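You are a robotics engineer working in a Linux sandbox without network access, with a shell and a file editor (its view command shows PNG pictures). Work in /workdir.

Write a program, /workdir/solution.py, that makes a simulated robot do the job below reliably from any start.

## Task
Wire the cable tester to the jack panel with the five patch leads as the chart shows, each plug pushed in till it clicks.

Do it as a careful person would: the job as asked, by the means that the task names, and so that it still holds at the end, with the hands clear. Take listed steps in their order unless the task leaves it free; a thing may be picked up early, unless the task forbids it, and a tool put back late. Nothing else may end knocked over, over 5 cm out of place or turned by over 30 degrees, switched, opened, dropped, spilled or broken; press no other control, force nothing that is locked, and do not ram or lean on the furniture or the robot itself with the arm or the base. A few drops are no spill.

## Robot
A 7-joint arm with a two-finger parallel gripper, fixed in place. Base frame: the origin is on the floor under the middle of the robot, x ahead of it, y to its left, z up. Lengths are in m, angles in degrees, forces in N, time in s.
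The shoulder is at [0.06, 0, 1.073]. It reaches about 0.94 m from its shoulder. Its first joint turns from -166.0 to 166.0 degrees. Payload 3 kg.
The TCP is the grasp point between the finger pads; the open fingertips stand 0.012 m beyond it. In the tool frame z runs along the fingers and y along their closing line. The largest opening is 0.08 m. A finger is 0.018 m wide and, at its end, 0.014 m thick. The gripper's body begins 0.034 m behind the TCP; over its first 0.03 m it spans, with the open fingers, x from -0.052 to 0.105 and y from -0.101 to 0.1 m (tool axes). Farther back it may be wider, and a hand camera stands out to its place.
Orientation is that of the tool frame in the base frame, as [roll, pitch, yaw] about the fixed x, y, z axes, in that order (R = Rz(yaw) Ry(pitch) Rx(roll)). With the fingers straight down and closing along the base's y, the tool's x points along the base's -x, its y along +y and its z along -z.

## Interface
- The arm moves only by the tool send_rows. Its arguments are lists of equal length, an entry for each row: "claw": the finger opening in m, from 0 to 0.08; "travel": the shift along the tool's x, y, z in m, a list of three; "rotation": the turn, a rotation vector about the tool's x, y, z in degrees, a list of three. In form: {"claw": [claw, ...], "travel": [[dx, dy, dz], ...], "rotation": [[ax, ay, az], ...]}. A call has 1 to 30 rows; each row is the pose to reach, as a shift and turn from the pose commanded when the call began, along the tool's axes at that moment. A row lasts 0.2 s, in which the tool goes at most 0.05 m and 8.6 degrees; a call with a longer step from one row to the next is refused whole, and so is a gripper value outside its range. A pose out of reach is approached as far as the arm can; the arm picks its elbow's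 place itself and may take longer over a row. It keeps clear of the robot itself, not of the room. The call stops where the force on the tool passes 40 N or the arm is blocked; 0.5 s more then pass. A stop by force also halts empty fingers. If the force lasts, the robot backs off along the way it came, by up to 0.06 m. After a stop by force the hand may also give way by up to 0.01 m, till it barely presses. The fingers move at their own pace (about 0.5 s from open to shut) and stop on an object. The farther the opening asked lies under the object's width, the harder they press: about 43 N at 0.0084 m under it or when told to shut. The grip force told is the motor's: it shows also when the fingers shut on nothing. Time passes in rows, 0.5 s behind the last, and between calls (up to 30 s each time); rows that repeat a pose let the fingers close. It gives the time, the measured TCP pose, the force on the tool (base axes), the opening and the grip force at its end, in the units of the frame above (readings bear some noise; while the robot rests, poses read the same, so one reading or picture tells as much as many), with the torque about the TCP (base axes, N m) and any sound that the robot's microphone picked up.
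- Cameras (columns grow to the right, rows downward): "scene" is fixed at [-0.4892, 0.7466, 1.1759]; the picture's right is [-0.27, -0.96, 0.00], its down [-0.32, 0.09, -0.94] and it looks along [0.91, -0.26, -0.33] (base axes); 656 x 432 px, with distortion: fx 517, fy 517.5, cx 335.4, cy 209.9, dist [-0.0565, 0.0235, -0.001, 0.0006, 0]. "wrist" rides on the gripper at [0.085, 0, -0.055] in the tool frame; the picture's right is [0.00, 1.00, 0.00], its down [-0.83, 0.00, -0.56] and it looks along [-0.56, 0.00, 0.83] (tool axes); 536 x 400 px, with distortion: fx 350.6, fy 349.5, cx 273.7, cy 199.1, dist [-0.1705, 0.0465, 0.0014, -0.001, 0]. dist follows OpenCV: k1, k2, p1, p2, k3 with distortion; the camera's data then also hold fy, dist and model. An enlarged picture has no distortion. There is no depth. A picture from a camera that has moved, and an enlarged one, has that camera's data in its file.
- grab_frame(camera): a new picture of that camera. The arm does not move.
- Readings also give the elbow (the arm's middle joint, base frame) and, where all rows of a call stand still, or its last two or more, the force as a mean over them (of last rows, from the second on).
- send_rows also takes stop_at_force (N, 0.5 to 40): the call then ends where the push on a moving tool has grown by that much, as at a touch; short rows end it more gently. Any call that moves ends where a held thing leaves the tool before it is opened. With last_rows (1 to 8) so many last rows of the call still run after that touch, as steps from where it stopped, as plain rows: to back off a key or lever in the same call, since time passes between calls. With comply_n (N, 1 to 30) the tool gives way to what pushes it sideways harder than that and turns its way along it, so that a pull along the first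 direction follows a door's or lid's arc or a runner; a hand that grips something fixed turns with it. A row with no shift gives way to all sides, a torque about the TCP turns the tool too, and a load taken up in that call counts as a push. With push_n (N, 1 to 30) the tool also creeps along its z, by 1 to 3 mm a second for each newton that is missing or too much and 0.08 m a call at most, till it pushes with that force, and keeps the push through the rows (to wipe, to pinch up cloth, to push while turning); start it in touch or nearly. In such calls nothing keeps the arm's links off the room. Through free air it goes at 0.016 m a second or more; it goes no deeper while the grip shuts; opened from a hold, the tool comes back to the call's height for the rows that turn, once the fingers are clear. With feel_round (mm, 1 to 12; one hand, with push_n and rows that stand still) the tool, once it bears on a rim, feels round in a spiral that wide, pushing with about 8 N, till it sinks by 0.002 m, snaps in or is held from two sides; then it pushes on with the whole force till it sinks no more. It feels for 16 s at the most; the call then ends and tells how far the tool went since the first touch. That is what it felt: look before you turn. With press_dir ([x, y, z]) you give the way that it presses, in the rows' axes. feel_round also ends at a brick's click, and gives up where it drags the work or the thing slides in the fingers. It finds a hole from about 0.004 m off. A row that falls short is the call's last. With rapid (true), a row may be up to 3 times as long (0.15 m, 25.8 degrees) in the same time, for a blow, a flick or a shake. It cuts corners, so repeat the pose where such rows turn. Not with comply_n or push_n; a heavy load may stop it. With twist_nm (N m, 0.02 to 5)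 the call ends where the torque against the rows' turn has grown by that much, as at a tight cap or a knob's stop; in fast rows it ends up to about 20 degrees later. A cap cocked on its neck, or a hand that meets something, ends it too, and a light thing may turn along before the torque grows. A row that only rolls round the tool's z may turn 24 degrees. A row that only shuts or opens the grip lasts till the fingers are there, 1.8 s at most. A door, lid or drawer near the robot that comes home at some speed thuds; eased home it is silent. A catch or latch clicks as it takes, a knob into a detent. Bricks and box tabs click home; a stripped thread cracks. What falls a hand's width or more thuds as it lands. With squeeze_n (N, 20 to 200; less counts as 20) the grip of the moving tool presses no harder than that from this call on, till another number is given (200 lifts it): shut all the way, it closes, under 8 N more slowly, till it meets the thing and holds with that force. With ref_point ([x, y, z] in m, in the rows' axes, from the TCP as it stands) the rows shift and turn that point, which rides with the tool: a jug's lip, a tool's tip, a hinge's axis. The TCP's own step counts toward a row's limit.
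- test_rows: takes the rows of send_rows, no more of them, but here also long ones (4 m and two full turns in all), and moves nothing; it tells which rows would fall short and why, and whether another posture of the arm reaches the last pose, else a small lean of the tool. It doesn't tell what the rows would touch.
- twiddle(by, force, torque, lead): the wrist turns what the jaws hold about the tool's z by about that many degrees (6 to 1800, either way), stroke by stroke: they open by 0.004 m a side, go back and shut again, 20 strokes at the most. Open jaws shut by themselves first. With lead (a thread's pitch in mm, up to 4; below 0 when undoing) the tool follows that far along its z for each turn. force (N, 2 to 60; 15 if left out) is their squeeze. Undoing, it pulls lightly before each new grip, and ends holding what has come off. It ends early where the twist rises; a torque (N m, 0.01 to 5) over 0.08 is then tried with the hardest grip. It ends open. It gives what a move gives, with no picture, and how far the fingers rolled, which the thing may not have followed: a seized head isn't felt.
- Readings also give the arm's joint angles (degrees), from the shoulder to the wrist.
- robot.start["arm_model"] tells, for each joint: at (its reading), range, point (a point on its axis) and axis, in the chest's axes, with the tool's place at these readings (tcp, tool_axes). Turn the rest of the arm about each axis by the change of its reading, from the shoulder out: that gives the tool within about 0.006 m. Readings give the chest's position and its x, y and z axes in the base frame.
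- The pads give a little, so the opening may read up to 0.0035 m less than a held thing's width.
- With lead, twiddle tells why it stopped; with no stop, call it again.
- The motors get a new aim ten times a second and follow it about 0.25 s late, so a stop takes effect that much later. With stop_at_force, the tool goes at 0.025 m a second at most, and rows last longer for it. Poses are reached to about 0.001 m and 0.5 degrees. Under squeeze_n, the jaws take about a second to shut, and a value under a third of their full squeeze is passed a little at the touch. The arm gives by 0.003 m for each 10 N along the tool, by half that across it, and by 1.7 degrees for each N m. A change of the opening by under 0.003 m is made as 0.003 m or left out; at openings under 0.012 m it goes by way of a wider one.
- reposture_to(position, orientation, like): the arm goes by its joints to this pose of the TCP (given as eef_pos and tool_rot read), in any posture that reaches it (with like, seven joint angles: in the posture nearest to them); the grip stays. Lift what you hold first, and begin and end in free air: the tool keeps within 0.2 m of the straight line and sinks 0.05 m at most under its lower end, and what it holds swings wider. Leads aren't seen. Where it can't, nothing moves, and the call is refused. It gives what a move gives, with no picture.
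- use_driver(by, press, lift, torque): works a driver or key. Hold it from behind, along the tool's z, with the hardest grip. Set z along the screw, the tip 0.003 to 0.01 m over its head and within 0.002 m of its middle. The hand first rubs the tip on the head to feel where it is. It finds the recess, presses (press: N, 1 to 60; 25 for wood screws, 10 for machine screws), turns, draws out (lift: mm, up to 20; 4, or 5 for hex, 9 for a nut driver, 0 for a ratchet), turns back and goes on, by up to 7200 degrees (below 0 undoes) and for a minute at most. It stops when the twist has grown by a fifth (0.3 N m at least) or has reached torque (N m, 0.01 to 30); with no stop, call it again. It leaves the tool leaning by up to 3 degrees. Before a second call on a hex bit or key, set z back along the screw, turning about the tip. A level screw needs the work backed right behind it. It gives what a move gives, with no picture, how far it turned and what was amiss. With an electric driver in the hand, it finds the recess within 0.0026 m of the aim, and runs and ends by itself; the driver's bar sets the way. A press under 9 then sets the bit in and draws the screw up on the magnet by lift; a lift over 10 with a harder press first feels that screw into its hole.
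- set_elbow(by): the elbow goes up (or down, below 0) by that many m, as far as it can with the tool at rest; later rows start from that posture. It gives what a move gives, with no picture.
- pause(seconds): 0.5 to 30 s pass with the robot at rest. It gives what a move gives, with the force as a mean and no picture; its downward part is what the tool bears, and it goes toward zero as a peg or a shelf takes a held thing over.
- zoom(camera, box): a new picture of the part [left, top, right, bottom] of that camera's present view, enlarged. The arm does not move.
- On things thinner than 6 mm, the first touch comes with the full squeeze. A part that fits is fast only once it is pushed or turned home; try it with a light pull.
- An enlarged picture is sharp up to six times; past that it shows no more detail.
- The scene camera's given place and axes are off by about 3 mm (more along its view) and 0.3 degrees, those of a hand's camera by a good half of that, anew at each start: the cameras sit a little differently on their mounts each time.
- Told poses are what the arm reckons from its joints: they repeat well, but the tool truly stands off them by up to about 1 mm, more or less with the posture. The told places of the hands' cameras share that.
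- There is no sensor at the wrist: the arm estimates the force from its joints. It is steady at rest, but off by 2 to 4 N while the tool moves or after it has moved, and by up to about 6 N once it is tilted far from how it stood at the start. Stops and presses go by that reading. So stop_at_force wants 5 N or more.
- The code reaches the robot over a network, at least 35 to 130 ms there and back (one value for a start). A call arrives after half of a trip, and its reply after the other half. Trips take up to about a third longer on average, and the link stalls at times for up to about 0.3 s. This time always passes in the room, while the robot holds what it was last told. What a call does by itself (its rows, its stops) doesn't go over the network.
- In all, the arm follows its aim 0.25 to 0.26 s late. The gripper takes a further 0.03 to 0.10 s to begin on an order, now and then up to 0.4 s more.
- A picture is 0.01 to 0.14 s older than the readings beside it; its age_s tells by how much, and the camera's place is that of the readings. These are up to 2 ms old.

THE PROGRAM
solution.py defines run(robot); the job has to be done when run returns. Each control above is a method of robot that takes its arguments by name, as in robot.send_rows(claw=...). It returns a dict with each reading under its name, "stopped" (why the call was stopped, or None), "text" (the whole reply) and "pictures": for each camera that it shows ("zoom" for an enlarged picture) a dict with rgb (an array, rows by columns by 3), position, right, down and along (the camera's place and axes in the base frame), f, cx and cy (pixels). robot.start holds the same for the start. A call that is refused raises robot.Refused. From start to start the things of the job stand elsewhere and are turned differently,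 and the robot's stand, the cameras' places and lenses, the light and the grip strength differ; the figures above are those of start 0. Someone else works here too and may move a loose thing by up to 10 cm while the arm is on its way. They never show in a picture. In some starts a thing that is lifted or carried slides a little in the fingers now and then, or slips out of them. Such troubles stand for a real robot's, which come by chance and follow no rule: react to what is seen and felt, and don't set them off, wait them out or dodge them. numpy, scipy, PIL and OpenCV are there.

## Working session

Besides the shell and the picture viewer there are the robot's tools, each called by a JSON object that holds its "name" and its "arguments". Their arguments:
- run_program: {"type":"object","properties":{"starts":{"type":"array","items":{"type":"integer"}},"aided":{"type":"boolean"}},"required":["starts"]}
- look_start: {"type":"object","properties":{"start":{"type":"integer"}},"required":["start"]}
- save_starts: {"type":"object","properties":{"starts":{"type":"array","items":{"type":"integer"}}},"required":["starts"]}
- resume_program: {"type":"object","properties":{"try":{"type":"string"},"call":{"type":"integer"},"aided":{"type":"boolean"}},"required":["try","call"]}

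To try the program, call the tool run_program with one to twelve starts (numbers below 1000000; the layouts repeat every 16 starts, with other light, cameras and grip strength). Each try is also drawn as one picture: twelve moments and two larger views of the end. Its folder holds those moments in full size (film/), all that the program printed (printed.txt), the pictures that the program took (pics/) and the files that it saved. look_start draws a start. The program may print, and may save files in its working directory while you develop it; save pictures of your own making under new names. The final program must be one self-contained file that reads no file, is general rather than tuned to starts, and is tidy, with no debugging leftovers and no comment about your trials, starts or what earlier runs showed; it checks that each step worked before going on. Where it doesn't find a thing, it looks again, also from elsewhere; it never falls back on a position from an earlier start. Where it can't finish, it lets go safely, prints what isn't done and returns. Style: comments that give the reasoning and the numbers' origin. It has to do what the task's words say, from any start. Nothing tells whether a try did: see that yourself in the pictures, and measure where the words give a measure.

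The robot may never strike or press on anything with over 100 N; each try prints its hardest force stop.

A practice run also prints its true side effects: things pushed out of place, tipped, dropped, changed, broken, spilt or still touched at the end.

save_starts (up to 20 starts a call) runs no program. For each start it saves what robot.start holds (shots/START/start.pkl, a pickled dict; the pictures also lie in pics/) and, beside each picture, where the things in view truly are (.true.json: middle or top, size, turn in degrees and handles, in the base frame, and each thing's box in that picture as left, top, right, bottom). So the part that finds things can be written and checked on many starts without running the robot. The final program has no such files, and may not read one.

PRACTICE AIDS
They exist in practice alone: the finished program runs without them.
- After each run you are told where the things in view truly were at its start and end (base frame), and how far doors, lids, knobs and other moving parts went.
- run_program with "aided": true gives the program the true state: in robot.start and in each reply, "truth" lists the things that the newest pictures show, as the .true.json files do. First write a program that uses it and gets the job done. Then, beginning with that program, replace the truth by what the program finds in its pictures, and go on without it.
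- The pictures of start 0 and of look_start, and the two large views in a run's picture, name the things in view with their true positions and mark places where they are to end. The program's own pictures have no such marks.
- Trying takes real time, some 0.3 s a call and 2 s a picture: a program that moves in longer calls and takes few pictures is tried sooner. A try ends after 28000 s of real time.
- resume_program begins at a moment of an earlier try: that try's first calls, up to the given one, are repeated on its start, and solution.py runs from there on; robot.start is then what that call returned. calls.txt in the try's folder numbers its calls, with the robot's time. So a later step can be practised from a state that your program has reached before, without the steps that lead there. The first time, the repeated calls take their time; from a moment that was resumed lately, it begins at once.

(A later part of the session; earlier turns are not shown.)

```bash
mkdir -p /workdir/dev; cd /workdir; cat > dev/base.py <<'EOF'
import numpy as np, cv2, pickle, time
from scipy.spatial.transform import Rotation as Rot

def unit(v):
    v=np.asarray(v,float); return v/np.linalg.norm(v)
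def Rof(r): return Rot.from_euler('xyz',r['tool_rot'],degrees=True).as_matrix()
def toolR(yaw,tilt=0.):
    """yaw: heading of tool -x (deg); tilt>0: fingers point forward (toward -x side)"""
    return Rot.from_euler('z',yaw,degrees=True).as_matrix()@Rot.from_euler('y',-tilt,degrees=True).as_matrix()@np.diag([-1.,1,-1])
class Arm:
    def __init__(s,robot):
        s.r=robot; s.last=robot.start
        s.p=np.array(s.last['eef_pos'],float); s.R=Rof(s.last); s.claw=float(s.last['width']); s.n=0
        s.claw=min(s.claw,0.08)
    def go(s,p=None,R=None,claw=None,step=0.04,astep=8.,hold=0,**kw):
        p=s.p if p is None else np.array(p,float); R=s.R if R is None else R
        if claw is not None: s.claw=claw
        d=s.R.T@(p-s.p); rv=Rot.from_matrix(s.R.T@R).as_rotvec(degrees=True)
        n=max(1,int(np.ceil(max(np.linalg.norm(d)/step,np.linalg.norm(rv)/astep))))
        if n+hold>30:
            s.go((s.p+p)/2,s.R@Rot.from_rotvec(rv/2,degrees=True).as_matrix(),None,step,astep,0,**kw)
            return s.go(p,R,None,step,astep,hold,**kw)
        f=[min(1,(i+1)/n) for i in range(n+hold)]
        r=s.r.send_rows(claw=[s.claw]*len(f),travel=[(d*k).tolist() for k in f],rotation=[(rv*k).tolist() for k in f],**kw)
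        s.last=r
        if r['stopped']: s.p=np.array(r['eef_pos']); s.R=Rof(r)
        else: s.p=p; s.R=R
        print('GO',np.round(p,4),'|',r['text'].replace('\n','; '),list(r.get('pictures',{})))
        return r
    def snap(s,name,cam='wrist',box=None):
        r=s.r.grab_frame(camera=cam) if box is None else s.r.zoom(camera=cam,box=box)
        pic=list(r['pictures'].values())[0]
        pickle.dump(dict(pic=pic,last={k:v for k,v in s.last.items() if k!='pictures'},truth=r.get('truth')),open(name+'.pkl','wb'))
        return pic
def ray(pic,uv):
    uv=np.asarray(uv,float).reshape(-1,1,2)
    K=np.array([[pic['f'],0,pic['cx']],[0,pic.get('fy',pic['f']),pic['cy']],[0,0,1.]])
    n=cv2.undistortPoints(uv,K,np.array(pic.get('dist',[0]*5),float)).reshape(-1,2)
    return n[:,:1]*np.array(pic['right'])+n[:,1:]*np.array(pic['down'])+np.array(pic['along'])
def onz(pic,uv,z):
    d=ray(pic,uv); o=np.array(pic['position'])
    return o+d*((z-o[2])/d[:,2:])
def proj(pic,P):
    P=np.asarray(P,float).reshape(-1,3)-np.array(pic['position'])
    c=np.c_[P@np.array(pic['right']),P@np.array(pic['down']),P@np.array(pic['along'])]
    K=np.array([[pic['f'],0,pic['cx']],[0,pic.get('fy',pic['f']),pic['cy']],[0,0,1.]])
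    return cv2.projectPoints(c,np.zeros(3),np.zeros(3),K,np.array(pic.get('dist',[0]*5),float))[0].reshape(-1,2)
EOF
python3 -c "
exec(open('dev/base.py').read())
st=pickle.load(open('shots/2/start.pkl','rb'));p=st['pictures']['wrist']
print(onz(p,[(285,182),(448,183),(90,183),(262,183),(150,263),(394,292)],0.74))
print(onz(p,[(285,218),(455,229),(285,290),(450,290)],0.84))
print(onz(p,[(285,218),(455,229),(285,290),(450,290)],0.85))
"

```

```text
[[ 0.53270686 -0.0578023   0.74      ]
 [ 0.53226047  0.17414438  0.74      ]
 [ 0.53359778 -0.33375171  0.74      ]
 [ 0.53439409 -0.08899144  0.74      ]
 [ 0.68896883 -0.27611275  0.74      ]
 [ 0.76076636  0.14181824  0.74      ]]
[[ 0.51782383 -0.06088055  0.84      ]
 [ 0.53476914  0.14088548  0.84      ]
 [ 0.63594202 -0.05816332  0.84      ]
 [ 0.64342415  0.16960489  0.84      ]]
[[ 0.51018717 -0.06131995  0.85      ]
 [ 0.52657762  0.13383946  0.85      ]
 [ 0.6244377  -0.0586917   0.85      ]
 [ 0.63167484  0.16161848  0.85      ]]
```

```bash
cd /workdir; cat > dev/e1.py <<'EOF'
def run(robot):
    a=Arm(robot)
    a.go([0.33,0.04,0.95],toolR(0,15))
    a.snap('a0')
    a.go([0.42,0.04,0.86],toolR(0,20))
    a.snap('a1')
    a.snap('a1z',box=[134,50,402,250])
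    a.go([0.47,0.04,0.82],toolR(0,10))
    a.snap('a2')
    a.go([0.42,-0.20,0.86],toolR(0,20))
    a.snap('a3')
    a.snap('a3z',box=[134,50,402,250])
    a.go([0.47,-0.20,0.82],toolR(0,10))
    a.snap('a4')
    # plug close-ups
    a.go([0.44,-0.15,0.85],toolR(-77,0))
    a.go([0.45,-0.143,0.80],toolR(-77,0))
    a.snap('b0')
    a.snap('b0z',box=[200,120,340,260])
    a.go([0.44,-0.15,0.90],toolR(-77,0))
    a.go([0.44,-0.15,0.90],toolR(13,0))
    a.go([0.42,-0.15,0.80],toolR(13,10))
    a.snap('b1')
    a.snap('b1z',box=[200,120,340,260])
    a.go([0.40,-0.15,0.92],toolR(13,0))
    a.go([0.44,-0.15,0.92],toolR(103,0))
    a.go([0.45,-0.16,0.79],toolR(103,10))
    a.snap('b2')
    a.snap('b2z',box=[200,120,340,260])
EOF
cat dev/base.py dev/e1.py > solution.py
```

```text
(no output)
```

{"name": "run_program", "arguments": {"starts": [2], "aided": true}}

```text
start 2: the program ran to its end; ended at 22 s after 26 calls; force stops 0; side effects: none; picture: runs/003_start2/film.png
truly, at the start (base frame, m): red patch lead middle [0.719, 0.385, 0.743]; red patch plug middle [0.608, 0.311, 0.746], turned 112.0 degrees; red patch plug middle [0.587, 0.363, 0.746], turned 112.0 degrees; yellow patch lead middle [0.552, 0.184, 0.743]; yellow patch plug middle [0.469, 0.076, 0.746], turned 112.0 degrees; yellow patch plug middle [0.448, 0.128, 0.746], turned 112.0 degrees; white patch lead middle [0.395, -0.022, 0.743]; white patch plug middle [0.452, -0.143, 0.746], turned -167.0 degrees; white patch plug middle [0.398, -0.156, 0.746], turned -167.0 degrees; blue patch lead middle [0.594, -0.386, 0.743]; blue patch plug middle [0.461, -0.383, 0.746], turned 77.0 degrees; blue patch plug middle [0.474, -0.329, 0.746], turned 77.0 degrees; grey patch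 lead middle [0.537, -0.493, 0.743]; grey patch plug middle [0.411, -0.537, 0.746], turned 97.0 degrees; grey patch plug middle [0.405, -0.481, 0.746], turned 97.0 degrees
truly, at the end (base frame, m): red patch lead middle [0.719, 0.385, 0.743]; red patch plug middle [0.608, 0.311, 0.746], turned 112.0 degrees; red patch plug middle [0.587, 0.363, 0.746], turned 112.0 degrees; yellow patch lead middle [0.552, 0.184, 0.743]; yellow patch plug middle [0.469, 0.076, 0.746], turned 112.0 degrees; yellow patch plug middle [0.448, 0.128, 0.746], turned 112.0 degrees; white patch lead middle [0.395, -0.022, 0.743]; white patch plug middle [0.452, -0.143, 0.746], turned -167.0 degrees; white patch plug middle [0.398, -0.156, 0.746], turned -167.0 degrees; blue patch lead middle [0.594, -0.386, 0.743]; blue patch plug middle [0.461, -0.383, 0.746], turned 77.0 degrees; blue patch plug middle [0.474, -0.329, 0.746], turned 77.0 degrees; grey patch lead middle [0.537, -0.493, 0.743]; grey patch plug middle [0.411, -0.537, 0.746], turned 97.0 degrees; grey patch plug middle [0.405, -0.481, 0.746], turned 97.0 degrees
, 1.269]; joints allow a turn about the tool's z of: [60.0, -310.0]; chest position: [0.0, 0.0, 1.073]; chest axes: [[1.0, 0.0, -0.0001], [0.0, 1.0, 0.0], [0.0001, 0.0, 1.0]] []
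GO [ 0.44 -0.15  0.9 ] | t: 15.3; eef_pos: [0.3669, -0.1776, 1.0195]; tool_rot: [178.1, -8.4, -166.8]; wrist_force: [-1.7, 0.8, 2.3]; wrist_torque: [0.06, -0.14, 0.11]; width: 0.08; grasp_force: 0.1; joint angles: [51.9, -76.3, -64.6, 145.7, -58.4, 100.3, 8.6]; elbow: [-0.066, -0.281, 1.1821]; joints allow a turn about the tool's z of: [150.0, -220.0]; chest position: [0.0002, 0.0, 1.073]; chest axes: [[1.0, 0.0, -0.0002], [0.0, 1.0, 0.0], [0.0002, 0.0, 1.0]] []
GO [ 0.42 -0.15  0.8 ] | t: 16.4; eef_pos: [0.3317, -0.1771, 0.9239]; tool_rot: [178.0, 1.4, -167.0]; wrist_force: [-2.3, -1.9, 2.0]; wrist_torque: [0.18, -0.21, 0.01]; width: 0.08; grasp_force: 0.0; joint angles: [35.3, -82.3, -78.1, 161.2, -74.4, 84.9, 3.8]; elbow: [-0.1471, -0.245, 1.132]; joints allow a turn about the tool's z of: [210.0, -210.0]; chest position: [0.0, 0.0, 1.073]; chest axes: [[1.0, 0.0, 0.0], [0.0, 1.0, 0.0], [0.0, 0.0, 1.0]] []
GO [ 0.4  -0.15  0.92] | t: 17.9; eef_pos: [0.3299, -0.1772, 1.0454]; tool_rot: [178.2, -8.3, -167.0]; wrist_force: [0.6, -0.7, 2.0]; wrist_torque: [0.17, 0.15, 0.05]; width: 0.08; grasp_force: 0.0; joint angles: [43.5, -75.5, -57.7, 148.8, -52.6, 101.2, 4.9]; elbow: [-0.1061, -0.254, 1.1949]; joints allow a turn about the tool's z of: [220.0, -220.0]; chest position: [0.0002, 0.0, 1.073]; chest axes: [[1.0, 0.0, -0.0002], [0.0, 1.0, 0.0], [0.0002, 0.0, 1.0]] []
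GO [ 0.44 -0.15  0.92] | t: 20.9; eef_pos: [0.3701, -0.1777, 1.0393]; tool_rot: [171.7, 1.8, -77.0]; wrist_force: [-0.4, 0.5, 3.3]; wrist_torque: [0.02, 0.1, 0.04]; width: 0.08; grasp_force: 0.1; joint angles: [56.5, -82.0, -62.3, 143.0, -59.3, 107.3, -78.6]; elbow: [-0.0489, -0.297, 1.1551]; joints allow a turn about the tool's z of: [240.0, -130.0]; chest position: [0.0, 0.0, 1.073]; chest axes: [[1.0, 0.0, 0.0], [0.0, 1.0, 0.0], [0.0, 0.0, 1.0]] []
GO [ 0.45 -0.16  0.79] | t: 22.2; eef_pos: [0.3596, -0.1876, 0.9099]; tool_rot: [171.5, 12.0, -78.8]; wrist_force: [-0.6, 0.1, 2.2]; wrist_torque: [0.09, -0.05, 0.12]; width: 0.08; grasp_force: 0.0; joint angles: [50.2, -80.1, -83.2, 147.4, -66.2, 92.5, -84.6]; elbow: [-0.075, -0.29, 1.137]; joints allow a turn about the tool's z of: [240.0, -120.0]; chest position: [-0.0001, 0.0001, 1.073]; chest axes: [[1.0, 0.0, 0.0001], [0.0, 1.0, -0.0001], [-0.0001, 0.0001, 1.0]] []
```

```bash
cd /workdir; ls runs/003_start2 runs/003_start2/pics; cut -c1-520 runs/003_start2/printed.txt | head -9; cat runs/003_start2/calls.txt | cut -c1-150 | head
```

```text
runs/003_start2:
a0.pkl
a1.pkl
a1z.pkl
a2.pkl
a3.pkl
a3z.pkl
a4.pkl
b0.pkl
b0z.pkl
b1.pkl
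b1z.pkl
b2.pkl
b2z.pkl
calls.txt
film
film.png
pics
printed.txt
solution.py

runs/003_start2/pics:
000_scene.json
000_scene.png
000_wrist.json
000_wrist.png
002_wrist.json
002_wrist.png
004_wrist.json
004_wrist.png
005_zoom.json
005_zoom.png
007_wrist.json
007_wrist.png
010_wrist.json
010_wrist.png
011_zoom.json
011_zoom.png
013_wrist.json
013_wrist.png
016_wrist.json
016_wrist.png
017_zoom.json
017_zoom.png
022_wrist.json
022_wrist.png
023_zoom.json
023_zoom.png
028_wrist.json
028_wrist.png
029_zoom.json
029_zoom.png
GO [0.33 0.04 0.95] | t: 2.1; eef_pos: [0.3398, 0.0127, 0.9836]; tool_rot: [-179.9, 11.4, 180.0]; wrist_force: [-0.4, -0.4, 1.2]; wrist_torque: [0.15, -0.04, 0.05]; width: 0.08; grasp_force: 0.1; joint angles: [51.4, -81.8, -57.4, 173.8, -65.2, 77.5, 47.4]; elbow: [-0.077, -0.2829, 1.1621]; out of reach, approached as far as the arm can: row 4 (row 4: the arm would meet the robot's body; short by 0.008 m and 1.0 degrees); joints allow a turn about the tool's z of: [70.0, 0.0]; chest position: [0.0001, 0.0, 1.073]; 
GO [0.42 0.04 0.86] | t: 2.9; eef_pos: [0.3407, 0.0129, 0.9828]; tool_rot: [-179.8, 11.2, 180.0]; wrist_force: [-0.5, -0.1, 1.7]; wrist_torque: [0.12, -0.04, -0.01]; width: 0.08; grasp_force: 0.1; joint angles: [51.7, -81.3, -57.5, 173.6, -65.3, 77.2, 47.5]; elbow: [-0.075, -0.2831, 1.165]; out of reach, approached as far as the arm can: row 1 (row 1: the arm would meet the robot's body; short by 0.031 m and 1.0 degrees); joints allow a turn about the tool's z of: [70.0, 0.0]; chest position: [0.0, 0.0, 1.073]; che
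GO [0.47 0.04 0.82] | t: 4.0; eef_pos: [0.3844, 0.0123, 0.9359]; tool_rot: [-179.7, 1.4, -180.0]; wrist_force: [-1.2, 0.1, 1.5]; wrist_torque: [0.08, 0.04, 0.0]; width: 0.08; grasp_force: 0.0; joint angles: [66.4, -68.3, -72.1, 162.7, -67.9, 73.7, 49.7]; elbow: [0.0178, -0.292, 1.2129]; joints allow a turn about the tool's z of: [160.0, -260.0]; chest position: [0.0, 0.0, 1.073]; chest axes: [[1.0, 0.0, 0.0], [0.0, 1.0, 0.0], [0.0, 0.0, 1.0]] []
GO [ 0.42 -0.2   0.86] | t: 6.3; eef_pos: [0.3402, -0.2282, 0.9834]; tool_rot: [180.0, 11.5, 179.9]; wrist_force: [-1.8, -1.0, 1.0]; wrist_torque: [0.21, -0.06, 0.03]; width: 0.08; grasp_force: 0.1; joint angles: [27.7, -82.0, -70.9, 158.5, -70.8, 77.9, 7.7]; elbow: [-0.1779, -0.213, 1.144]; joints allow a turn about the tool's z of: [200.0, -220.0]; chest position: [0.0001, -0.0001, 1.073]; chest axes: [[1.0, -0.0001, -0.0001], [0.0001, 1.0, 0.0], [0.0001, 0.0, 1.0]] []
GO [ 0.47 -0.2   0.82] | t: 7.4; eef_pos: [0.3844, -0.2278, 0.936]; tool_rot: [-180.0, 1.5, 179.8]; wrist_force: [-1.5, -1.2, 1.6]; wrist_torque: [0.16, -0.15, 0.01]; width: 0.08; grasp_force: 0.0; joint angles: [44.1, -72.5, -79.5, 149.8, -72.6, 78.6, 14.2]; elbow: [-0.0971, -0.2651, 1.1821]; joints allow a turn about the tool's z of: [140.0, -220.0]; chest position: [0.0001, 0.0, 1.073]; chest axes: [[1.0, 0.0, -0.0001], [0.0, 1.0, 0.0001], [0.0001, -0.0001, 1.0]] []
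GO [ 0.44 -0.15  0.85] | t: 10.1; eef_pos: [0.3591, -0.1779, 0.9703]; tool_rot: [-171.8, -1.9, 102.9]; wrist_force: [-0.6, 0.7, 2.5]; wrist_torque: [0.02, -0.03, 0.06]; width: 0.08; grasp_force: 0.0; joint angles: [41.2, -58.4, -68.0, 152.2, -54.2, 79.8, 90.6]; elbow: [-0.0799, -0.224, 1.2651]; joints allow a turn about the tool's z of: [60.0, -310.0]; chest position: [0.0, -0.0001, 1.073]; chest axes: [[1.0, 0.0, -0.0001], [0.0, 1.0, 0.0001], [0.0001, -0.0001, 1.0]] []
GO [ 0.45  -0.143  0.8  ] | t: 11.0; eef_pos: [0.3609, -0.1703, 0.9191]; tool_rot: [-171.6, -2.0, 102.8]; wrist_force: [-1.3, -1.2, 2.5]; wrist_torque: [0.21, -0.08, 0.22]; width: 0.08; grasp_force: 0.1; joint angles: [45.0, -55.5, -76.8, 154.5, -60.0, 72.8, 93.4]; elbow: [-0.06, -0.233, 1.268]; joints allow a turn about the tool's z of: [50.0, -310.0]; chest position: [0.0, 0.0, 1.073]; chest axes: [[1.0, 0.0, 0.0], [0.0, 1.0, 0.0], [0.0, 0.0, 1.0]] []
GO [ 0.44 -0.15  0.9 ] | t: 12.3; eef_pos: [0.3661, -0.1776, 1.0196]; tool_rot: [-171.8, -1.9, 102.8]; wrist_force: [-0.8, 0.9, 1.6]; wrist_torque: [0.06, 0.05, -0.03]; width: 0.08; grasp_force: 0.1; joint angles: [41.7, -59.1, -61.6, 147.7, -48.7, 85.7, 89.7]; elbow: [-0.0791, -0.221, 1.269]; joints allow a turn about the tool's z of: [60.0, -310.0]; chest position: [0.0, 0.0, 1.073]; chest axes: [[1.0, 0.0, -0.0001], [0.0, 1.0, 0.0], [0.0001, 0.0, 1.0]] []
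GO [ 0.44 -0.15  0.9 ] | t: 15.3; eef_pos: [0.3669, -0.1776, 1.0195]; tool_rot: [178.1, -8.4, -166.8]; wrist_force: [-1.7, 0.8, 2.3]; wrist_torque: [0.06, -0.14, 0.11]; width: 0.08; grasp_force: 0.1; joint angles: [51.9, -76.3, -64.6, 145.7, -58.4, 100.3, 8.6]; elbow: [-0.066, -0.281, 1.1821]; joints allow a turn about the tool's z of: [150.0, -220.0]; chest position: [0.0002, 0.0, 1.073]; chest axes: [[1.0, 0.0, -0.0002], [0.0, 1.0, 0.0], [0.0002, 0.0, 1.0]] []
1 2.1 s send_rows
2 2.2 s grab_frame
3 2.9 s send_rows
4 3.0 s grab_frame
5 3.0 s zoom
6 4.0 s send_rows
7 4.1 s grab_frame
8 6.3 s send_rows
9 6.3 s grab_frame
10 6.4 s zoom
```

```bash
cd /workdir; python3 - <<'EOF'
s=open('dev/base.py').read()
s=s.replace("""        if r['stopped']: s.p=np.array(r['eef_pos']); s.R=Rof(r)
        else: s.p=p; s.R=R
        print('GO',np.round(p,4),'|',r['text'].replace('\\n','; '),list(r.get('pictures',{})))""",
"""        s.p=np.array(r['eef_pos']); s.R=Rof(r)
        print('GO',np.round(p,4),'|',r['stopped'],'; '.join(l for l in r['text'].split('\\n') if not l.startswith(('chest','elbow','joints allow'))))""")
open('dev/base.py','w').write(s)
EOF
cat > dev/e1.py <<'EOF'
def run(robot):
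    a=Arm(robot)
    a.go([0.42,0.0,1.0],toolR(0,0))
    print(a.last.keys())
    a.snap('a0')
    a.go([0.42,0.04,0.86],toolR(0,20))
    a.snap('a1')
    a.snap('a1z',box=[134,50,402,250])
    a.go([0.47,0.04,0.81],toolR(0,20))
    a.snap('a2')
    a.snap('a2z',box=[200,100,400,250])
    a.go([0.42,-0.20,0.86],toolR(0,20))
    a.snap('a3')
    a.snap('a3z',box=[134,50,402,250])
    a.go([0.47,-0.20,0.81],toolR(0,20))
    a.snap('a4')
    a.snap('a4z',box=[200,100,400,250])
    # plug close-ups
    a.go([0.44,-0.15,0.90],toolR(-77,0))
    a.go([0.45,-0.143,0.79],toolR(-77,0))
    a.snap('b0')
    a.snap('b0z',box=[200,120,340,260])
    a.go([0.44,-0.15,0.90],toolR(-77,0))
    a.go([0.44,-0.15,0.90],toolR(13,0))
    a.go([0.41,-0.15,0.79],toolR(13,10))
    a.snap('b1')
    a.snap('b1z',box=[200,120,340,260])
    a.go([0.42,-0.15,0.92],toolR(13,0))
    a.go([0.44,-0.15,0.92],toolR(103,0))
    a.go([0.42,-0.18,0.79],toolR(103,20))
    a.snap('b2')
    a.snap('b2z',box=[200,120,400,260])
    print(a.last)
EOF
cat dev/base.py dev/e1.py > solution.py
```

```text
(no output)
```

{"name": "run_program", "arguments": {"starts": [2]}}

```text
start 2: the program ran to its end; ended at 24 s after 28 calls; force stops 1, the hardest at 55 N; side effects: none; picture: runs/004_start2/film.png
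truly, at the start (base frame, m): red patch lead middle [0.719, 0.385, 0.743]; red patch plug middle [0.608, 0.311, 0.746], turned 112.0 degrees; red patch plug middle [0.587, 0.363, 0.746], turned 112.0 degrees; yellow patch lead middle [0.552, 0.184, 0.743]; yellow patch plug middle [0.469, 0.076, 0.746], turned 112.0 degrees; yellow patch plug middle [0.448, 0.128, 0.746], turned 112.0 degrees; white patch lead middle [0.395, -0.022, 0.743]; white patch plug middle [0.452, -0.143, 0.746], turned -167.0 degrees; white patch plug middle [0.398, -0.156, 0.746], turned -167.0 degrees; blue patch lead middle [0.594, -0.386, 0.743]; blue patch plug middle [0.461, -0.383, 0.746], turned 77.0 degrees; blue patch plug middle [0.474, -0.329, 0.746], turned 77.0 degrees; grey patch lead middle [0.537, -0.493, 0.743]; grey patch plug middle [0.411, -0.537, 0.746], turned 97.0 degrees; grey patch plug middle [0.405, -0.481, 0.746], turned 97.0 degrees
truly, at the end (base frame, m): red patch lead middle [0.719, 0.385, 0.743]; red patch plug middle [0.608, 0.311, 0.746], turned 112.0 degrees; red patch plug middle [0.587, 0.363, 0.746], turned 112.0 degrees; yellow patch lead middle [0.552, 0.184, 0.743]; yellow patch plug middle [0.469, 0.076, 0.746], turned 112.0 degrees; yellow patch plug middle [0.448, 0.128, 0.746], turned 112.0 degrees; white patch lead middle [0.395, -0.022, 0.743]; white patch plug middle [0.452, -0.143, 0.746], turned -167.0 degrees; white patch plug middle [0.398, -0.156, 0.746], turned -167.0 degrees; blue patch lead middle [0.594, -0.386, 0.743]; blue patch plug middle [0.474, -0.329, 0.746], turned 77.0 degrees; grey patch plug middle [0.411, -0.537, 0.746], turned 97.0 degrees; grey patch plug middle [0.405, -0.481, 0.746], turned 97.0 degrees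; wiring chart middle [0.813, -0.087, 0.873], turned -100.0 degrees
ne t: 17.1; eef_pos: [0.4403, -0.1502, 0.9001]; tool_rot: [-179.9, 0.2, -166.8]; wrist_force: [-1.4, -1.0, 2.0]; wrist_torque: [0.22, -0.08, 0.11]; width: 0.08; grasp_force: 0.1; joint angles: [-39.2, -5.5, 18.1, 154.6, 3.5, 30.5, -37.3]; stops so far: 1, the hardest at 55 N
GO [ 0.41 -0.15  0.79] | None t: 18.3; eef_pos: [0.4089, -0.1502, 0.7906]; tool_rot: [180.0, 9.5, -167.2]; wrist_force: [-0.6, -2.0, 2.2]; wrist_torque: [0.25, 0.02, 0.05]; width: 0.08; grasp_force: 0.0; joint angles: [-49.2, 15.0, 26.2, 161.6, 17.2, -2.8, -54.2]; stops so far: 1, the hardest at 55 N
GO [ 0.42 -0.15  0.92] | None t: 19.8; eef_pos: [0.4196, -0.1505, 0.9199]; tool_rot: [179.9, 0.2, -166.9]; wrist_force: [-1.5, -1.1, 1.5]; wrist_torque: [0.16, 0.01, -0.02]; width: 0.08; grasp_force: 0.0; joint angles: [-43.5, -12.2, 22.1, 157.3, 8.5, 34.2, -42.0]; stops so far: 1, the hardest at 55 N
GO [ 0.44 -0.15  0.92] | None t: 22.7; eef_pos: [0.4406, -0.1493, 0.9199]; tool_rot: [-179.9, 0.0, -76.7]; wrist_force: [-2.2, 0.6, 2.5]; wrist_torque: [-0.1, -0.17, 0.02]; width: 0.08; grasp_force: 0.1; joint angles: [-31.6, -8.4, 10.6, 154.0, 2.8, 34.2, -126.8]; stops so far: 1, the hardest at 55 N
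GO [ 0.42 -0.18  0.79] | None t: 24.3; eef_pos: [0.4198, -0.1809, 0.7892]; tool_rot: [-179.9, 20.1, -77.1]; wrist_force: [-0.3, -0.7, 0.9]; wrist_torque: [0.0, -0.01, 0.13]; width: 0.08; grasp_force: 0.0; joint angles: [-40.2, 17.6, 9.8, 144.6, 21.0, 33.8, -152.6]; stops so far: 1, the hardest at 55 N
{'stopped': None, 'text': "t: 24.3\neef_pos: [0.4198, -0.1809, 0.7892]\ntool_rot: [-179.9, 20.1, -77.1]\nwrist_force: [-0.3, -0.7, 0.9]\nwrist_torque: [0.0, -0.01, 0.13]\nwidth: 0.08\ngrasp_force: 0.0\njoint angles: [-40.2, 17.6, 9.8, 144.6, 21.0, 33.8, -152.6]\nelbow: [0.201, -0.101, 1.35]\njoints allow a turn about the tool's z of: [300.0, -110.0]\nchest position: [0.0, 0.0, 1.073]\nchest axes: [[1.0, -0.0001, 0.0], [0.0001, 1.0, 0.0], [0.0, 0.0, 1.0]]\nstops so far: 1, the hardest at 55 N", 't': 24.3, 'eef_pos': [0.4198, -0.1809, 0.7892], 'tool_rot': [-179.9, 20.1, -77.1], 'wrist_force': [-0.3, -0.7, 0.9], 'wrist_torque': [0.0, -0.01, 0.13], 'width': 0.08, 'grasp_force': 0.0, 'joint angles': [-40.2, 17.6, 9.8, 144.6, 21.0, 33.8, -152.6], 'elbow': [0.201, -0.101, 1.35], "joints allow a turn about the tool's z of": [300.0, -110.0], 'chest position': [0.0, 0.0, 1.073], 'chest axes': [[1.0, -0.0001, 0.0], [0.0001, 1.0, 0.0], [0.0, 0.0, 1.0]], 'stops so far': '1, the hardest at 55 N', 'pictures': {}}
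```

```bash
cd /workdir; cut -c1-330 runs/004_start2/printed.txt | head -9; cat > dev/mont.py <<'EOF'
import sys,pickle,numpy as np
from PIL import Image
def load(f):
    if f.endswith('.pkl'): return Image.fromarray(pickle.load(open(f,'rb'))['pic']['rgb'])
    return Image.open(f).convert('RGB')
out=sys.argv[1]; cols=int(sys.argv[2]); ims=[load(f) for f in sys.argv[3:]]
w=max(i.width for i in ims); h=max(i.height for i in ims)
M=Image.new('RGB',(w*cols,h*((len(ims)+cols-1)//cols)))
for k,i in enumerate(ims): M.paste(i,((k%cols)*w,(k//cols)*h))
M.save(out); print(M.size,[i.size for i in ims])
EOF
cd runs/004_start2; python3 ../../dev/mont.py ../../pics/m1.png 2 a1.pkl a1z.pkl a2.pkl a2z.pkl;  python3 ../../dev/mont.py ../../pics/m2.png 2 a3.pkl a3z.pkl a4.pkl a4z.pkl; python3 ../../dev/mont.py ../../pics/m3.png 3 b0z.pkl b1z.pkl b2z.pkl
```

```text
GO [0.42 0.   1.  ] | None t: 1.4; eef_pos: [0.4207, 0.0002, 0.9997]; tool_rot: [-179.9, -0.2, -179.9]; wrist_force: [-1.5, -1.0, 3.1]; wrist_torque: [0.15, -0.05, -0.02]; width: 0.08; grasp_force: 0.1; joint angles: [3.7, -27.8, -3.8, 157.8, -2.4, 50.1, 1.7]
dict_keys(['stopped', 'text', 't', 'eef_pos', 'tool_rot', 'wrist_force', 'wrist_torque', 'width', 'grasp_force', 'joint angles', 'elbow', "joints allow a turn about the tool's z of", 'chest position', 'chest axes', 'pictures'])
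GO [0.42 0.04 0.86] | None t: 3.6; eef_pos: [0.4199, 0.0395, 0.8608]; tool_rot: [179.9, 20.2, 179.8]; wrist_force: [-2.6, -3.3, 2.1]; wrist_torque: [0.34, -0.17, 0.01]; width: 0.08; grasp_force: 0.1; joint angles: [-36.0, -3.3, 45.5, 173.7, 5.2, -11.4, 4.8]
GO [0.47 0.04 0.81] | None t: 5.3; eef_pos: [0.4703, 0.0404, 0.8094]; tool_rot: [-179.9, 19.8, -179.8]; wrist_force: [-3.1, -2.2, 1.1]; wrist_torque: [0.22, -0.26, 0.12]; width: 0.08; grasp_force: 0.0; joint angles: [-9.6, 17.6, 24.2, 160.1, 36.1, -19.4, -24.3]
GO [ 0.42 -0.2   0.86] | None t: 7.4; eef_pos: [0.4187, -0.2001, 0.8596]; tool_rot: [180.0, 20.1, -180.0]; wrist_force: [-3.0, -2.3, 0.2]; wrist_torque: [0.27, -0.25, -0.01]; width: 0.08; grasp_force: 0.1; joint angles: [-110.9, 14.3, 67.0, 161.7, -37.7, -2.0, -8.3]
GO [ 0.47 -0.2   0.81] | None t: 8.7; eef_pos: [0.4702, -0.2002, 0.8098]; tool_rot: [179.8, 20.3, 179.8]; wrist_force: [-2.5, -1.9, 1.5]; wrist_torque: [0.26, -0.18, 0.04]; width: 0.08; grasp_force: 0.0; joint angles: [-60.3, 21.3, 23.5, 152.8, -28.7, -9.4, -10.3]
GO [ 0.44 -0.15  0.9 ] | None t: 11.3; eef_pos: [0.4406, -0.1492, 0.9006]; tool_rot: [-179.5, 0.2, 102.9]; wrist_force: [0.5, -0.2, 1.9]; wrist_torque: [0.1, 0.16, 0.04]; width: 0.08; grasp_force: 0.0; joint angles: [-46.5, -5.7, 25.9, 154.3, 4.0, 31.2, 53.0]
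GO [ 0.45  -0.143  0.79 ] | stopped in row 3: the force on the tool passed its limit at 55 N (the readings are from after the stop); the commanded pose is now the measured one t: 12.7; eef_pos: [0.4516, -0.1447, 0.801]; tool_rot: [179.7, -0.1, 103.0]; wrist_force: [-1.2, -0.1, 2.1]; wrist_torque: [0.05, -0.09, 0.0]; width: 0.08;
GO [ 0.44 -0.15  0.9 ] | None t: 14.2; eef_pos: [0.4401, -0.149, 0.8994]; tool_rot: [-180.0, 0.1, 102.9]; wrist_force: [-0.6, 0.5, 2.0]; wrist_torque: [-0.12, -0.08, 0.1]; width: 0.08; grasp_force: 0.1; joint angles: [-47.6, -5.8, 27.1, 154.6, 5.0, 30.5, 52.1]; stops so far: 1, the hardest at 55 N
(1072, 800) [(536, 400), (536, 396), (536, 400), (536, 396)]
(1072, 800) [(536, 400), (536, 396), (536, 400), (536, 396)]
(1608, 396) [(536, 396), (536, 396), (536, 396)]
```

View /workdir/pics/m1.png

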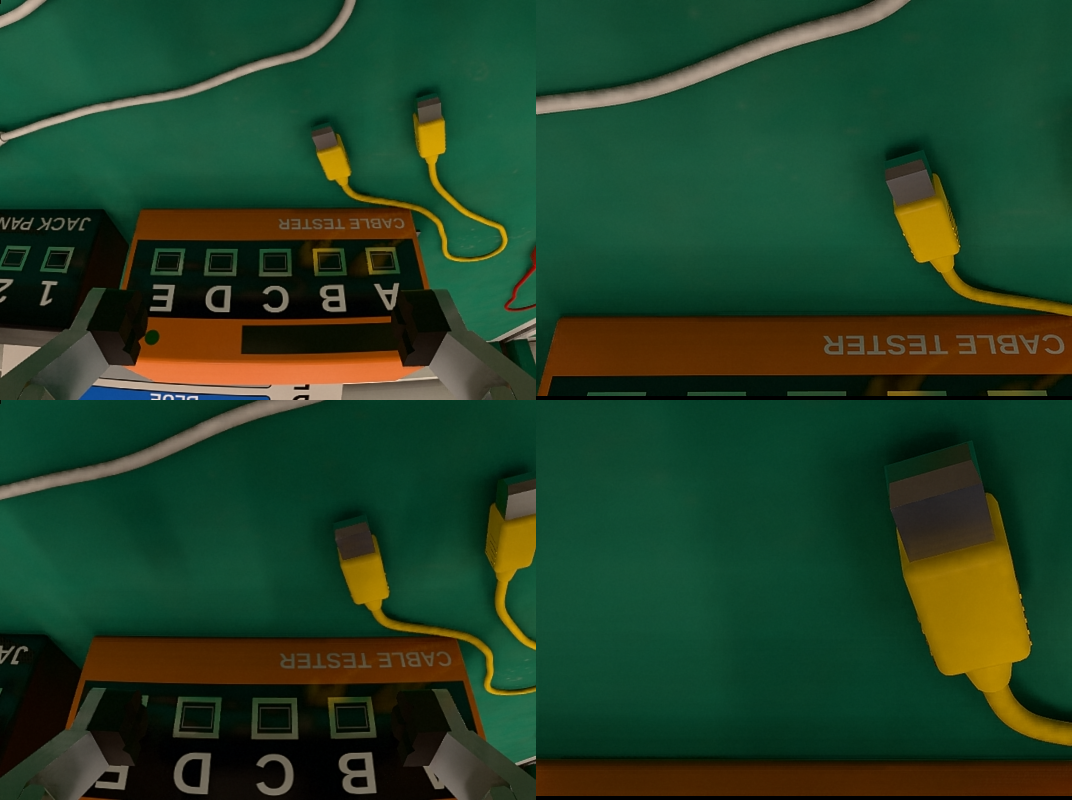

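View /workdir/pics/m3.png

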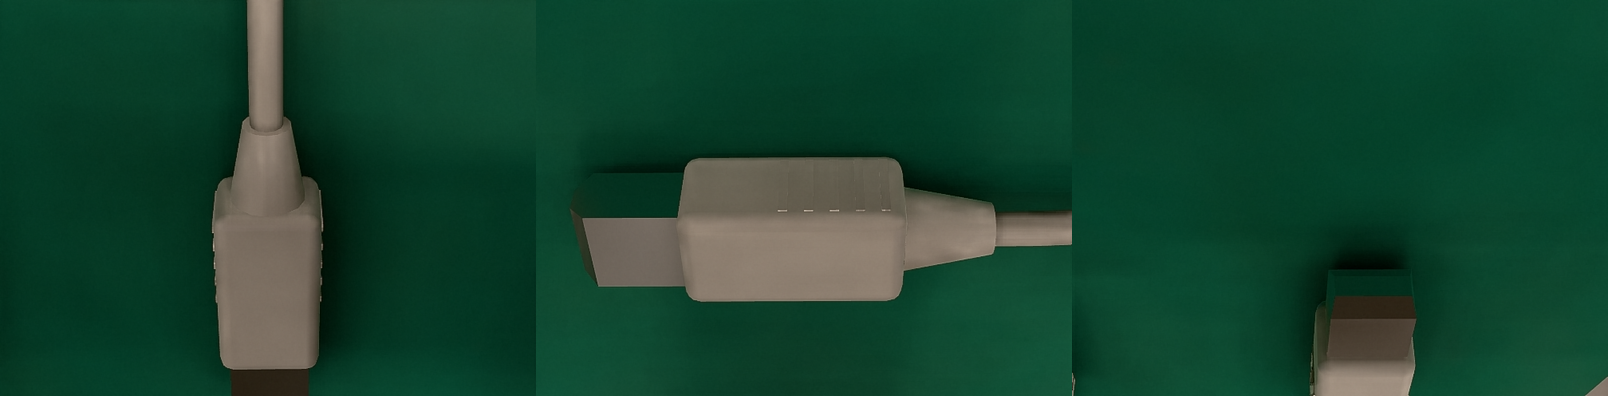

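View /workdir/pics/m2.png

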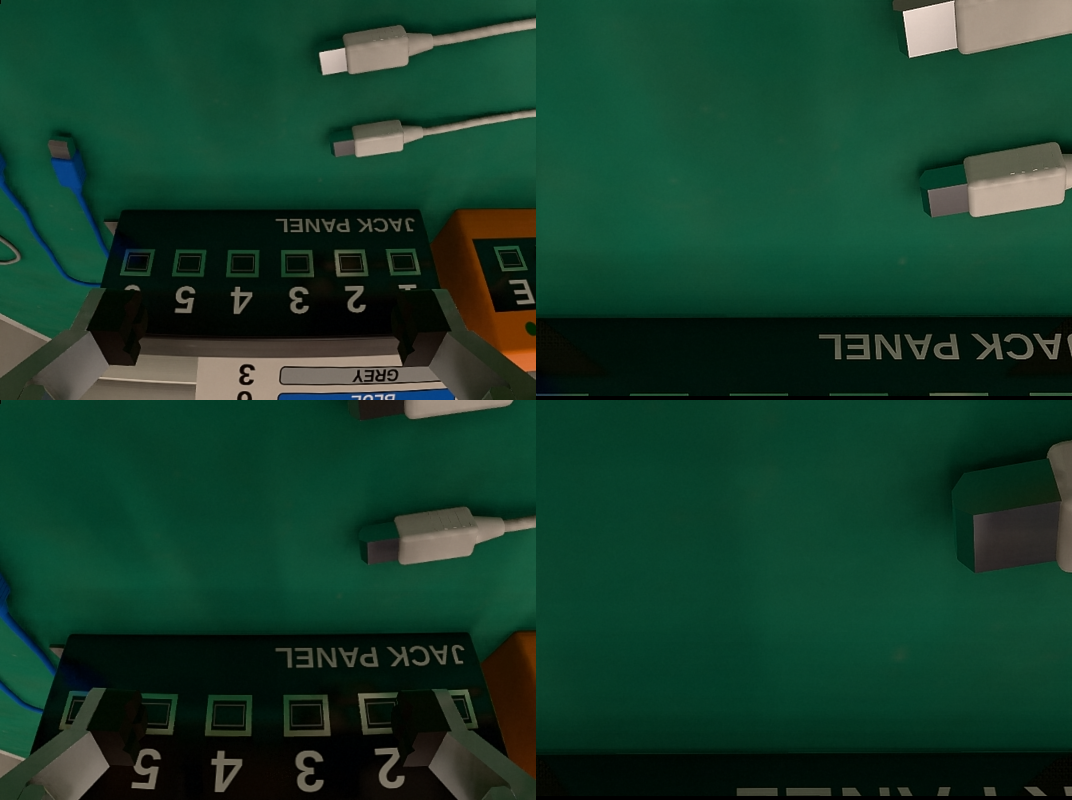

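View /workdir/runs/004_start2/film.png

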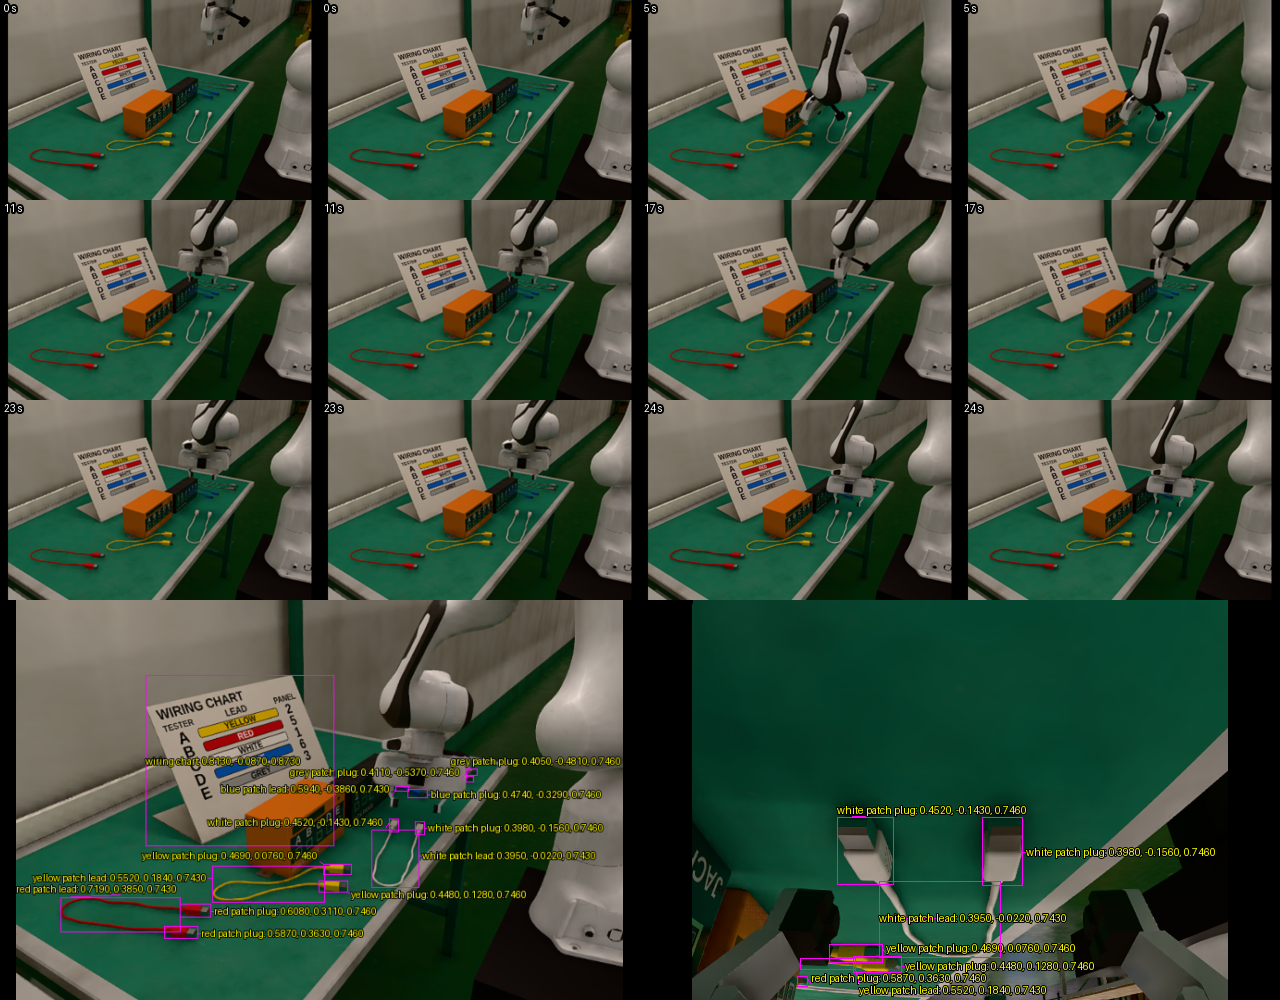

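```bash
cd /workdir; cat > dev/tri.py <<'EOF'
exec(open('/workdir/dev/base.py').read())
def L(f): return pickle.load(open(f,'rb'))['pic']
def tri(obs):
    A=np.zeros((3,3));b=np.zeros(3)
    for pic,uv in obs:
        d=unit(ray(pic,uv)[0]);o=np.array(pic['position']);M=np.eye(3)-np.outer(d,d);A+=M;b+=M@o
    return np.linalg.solve(A,b)
def rectify(pic,o,u,v,w,h,res):
    U,V=np.meshgrid(np.arange(int(w/res))*res,np.arange(int(h/res))*res)
    P=np.asarray(o)+U[...,None]*np.asarray(u)+V[...,None]*np.asarray(v)
    m=proj(pic,P.reshape(-1,3)).reshape(*U.shape,2).astype(np.float32)
    return cv2.remap(np.ascontiguousarray(pic['rgb']),m[...,0],m[...,1],cv2.INTER_CUBIC)
EOF
python3 - <<'EOF'
exec(open('dev/tri.py').read())
d='runs/004_start2/'
a0,a1,a2,a3,a4=[L(d+f'a{i}.pkl') for i in range(5)]
print('C',tri([(a1,(274.5,263)),(a2,(274.5,318))]),'D',tri([(a1,(220.5,263)),(a2,(197.5,318))]),'B',tri([(a1,(329,263)),(a2,(351.5,317))]))
print('3',tri([(a3,(297,263)),(a4,(306,315))]),'4',tri([(a3,(242.5,263)),(a4,(228.5,315))]))
print('E',tri([(a1,(167.5,262)),(a3,(511,259))]),'1',tri([(a1,(58,260)),(a3,(403,261))]))
print(onz(a1,[(141,209),(410,209)],0.74),onz(a3,[(121,210),(423,210)],0.74))
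from PIL import Image
ims=[rectify(p,[0.533,0.2,0.86],[0,-1,0],[0,0,-1],0.55,0.13,0.0004) for p in (a0,a1,a2,a3,a4)]
im=np.vstack(ims[:4]); im=(255*(im/255.)**0.7).astype(np.uint8)
Image.fromarray(im).save('pics/m1.png')
print({k:v for k,v in L(d+'a2z.pkl').items() if k!='rgb'})
EOF
```

```text
C [0.53593228 0.04089026 0.78180008] D [0.53483028 0.00469366 0.78252728] B [0.53590703 0.0775548  0.78190009]
3 [ 0.52281089 -0.185597    0.78581149] 4 [ 0.52274467 -0.21975096  0.78582512]
E [ 0.53133699 -0.03078011  0.78304756] 1 [ 0.53299311 -0.11229018  0.78201761]
[[ 0.53302975 -0.05898544  0.74      ]
 [ 0.53379797  0.14228554  0.74      ]] [[ 0.53095894 -0.314317    0.74      ]
 [ 0.53106319 -0.08846757  0.74      ]]
{'position': array([0.3713, 0.0404, 0.8313]), 'right': array([-0.0033,  1.    , -0.0016]), 'down': array([0.5848, 0.0032, 0.8111]), 'along': array([ 0.8111,  0.0017, -0.5848]), 'f': 890.2, 'cx': 196.7, 'cy': 262.7, 'age_s': 0.02}
```

View /workdir/pics/m1.png

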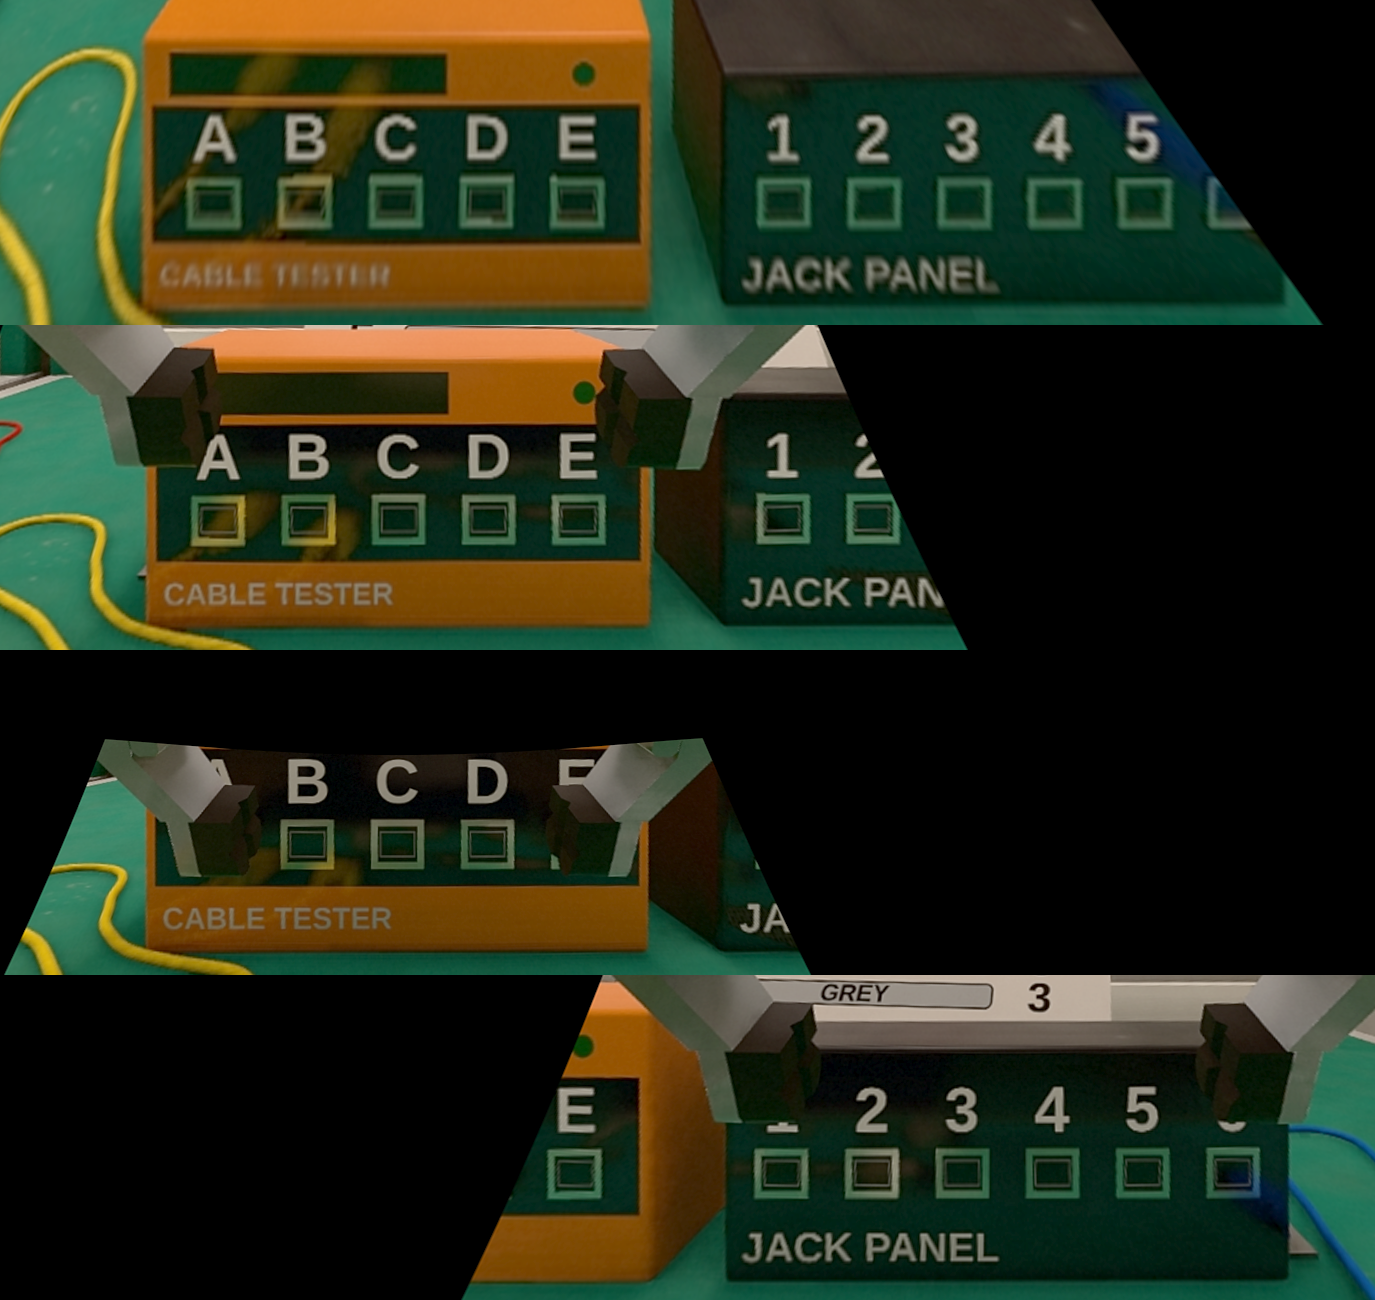

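```bash
cd /workdir; cat > dev/e2.py <<'EOF'
def run(robot):
    a=Arm(robot)
    sc=robot.start['pictures']['scene']
    P=np.array(sc['position'])+0.55*unit(ray(sc,(328,150))[0])
    print(P)
    y=unit(np.array(sc['position'])-P); z=np.array([0,0,-1.]); z=unit(z-y*(z@y)); x=np.cross(y,z)
    R=np.c_[x,y,z]
    def shot(n,R,off,w):
        a.go(P+R@np.array(off),R,hold=2)
        c=proj(sc,P)[0]
        a.snap(n,'scene',[c[0]-w,c[1]-w*.66,c[0]+w,c[1]+w*.66])
    a.go([0.45,0.1,1.1],toolR(0,0))
    shot('h0',R,[-0.02,0,0.06],140)
    a.go(claw=0.014,hold=3)
    R2=R@Rot.from_euler('z',-90,degrees=True).as_matrix()
    shot('h1',R2,[0,0,0.06],140)
    shot('h2',R2,[0,0,0.015],55)
    a.snap('w14')
    shot('h3',R,[0,0,0.015],55)
    for w in (0.0,0.02,0.03,0.04,0.08):
        a.go(claw=w,hold=4); a.snap('w%d'%(w*1000))
    # reach table
    for r in (0.40,0.44,0.48,0.52,0.58,0.66):
        out=[]
        for t in (20,25,30,35,40,45):
            p=np.array([r+0.06,0,0.79]);Rr=toolR(0,t)
            d=a.R.T@(p-a.p); rv=Rot.from_matrix(a.R.T@Rr).as_rotvec(degrees=True)
            q=robot.test_rows(claw=[0.08],travel=[d.tolist()],rotation=[rv.tolist()])
            print(r,t,q['text'].replace('\n','; ')[:250])
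    print(q.keys())
EOF
cat dev/base.py dev/e2.py > solution.py
```

```text
(no output)
```

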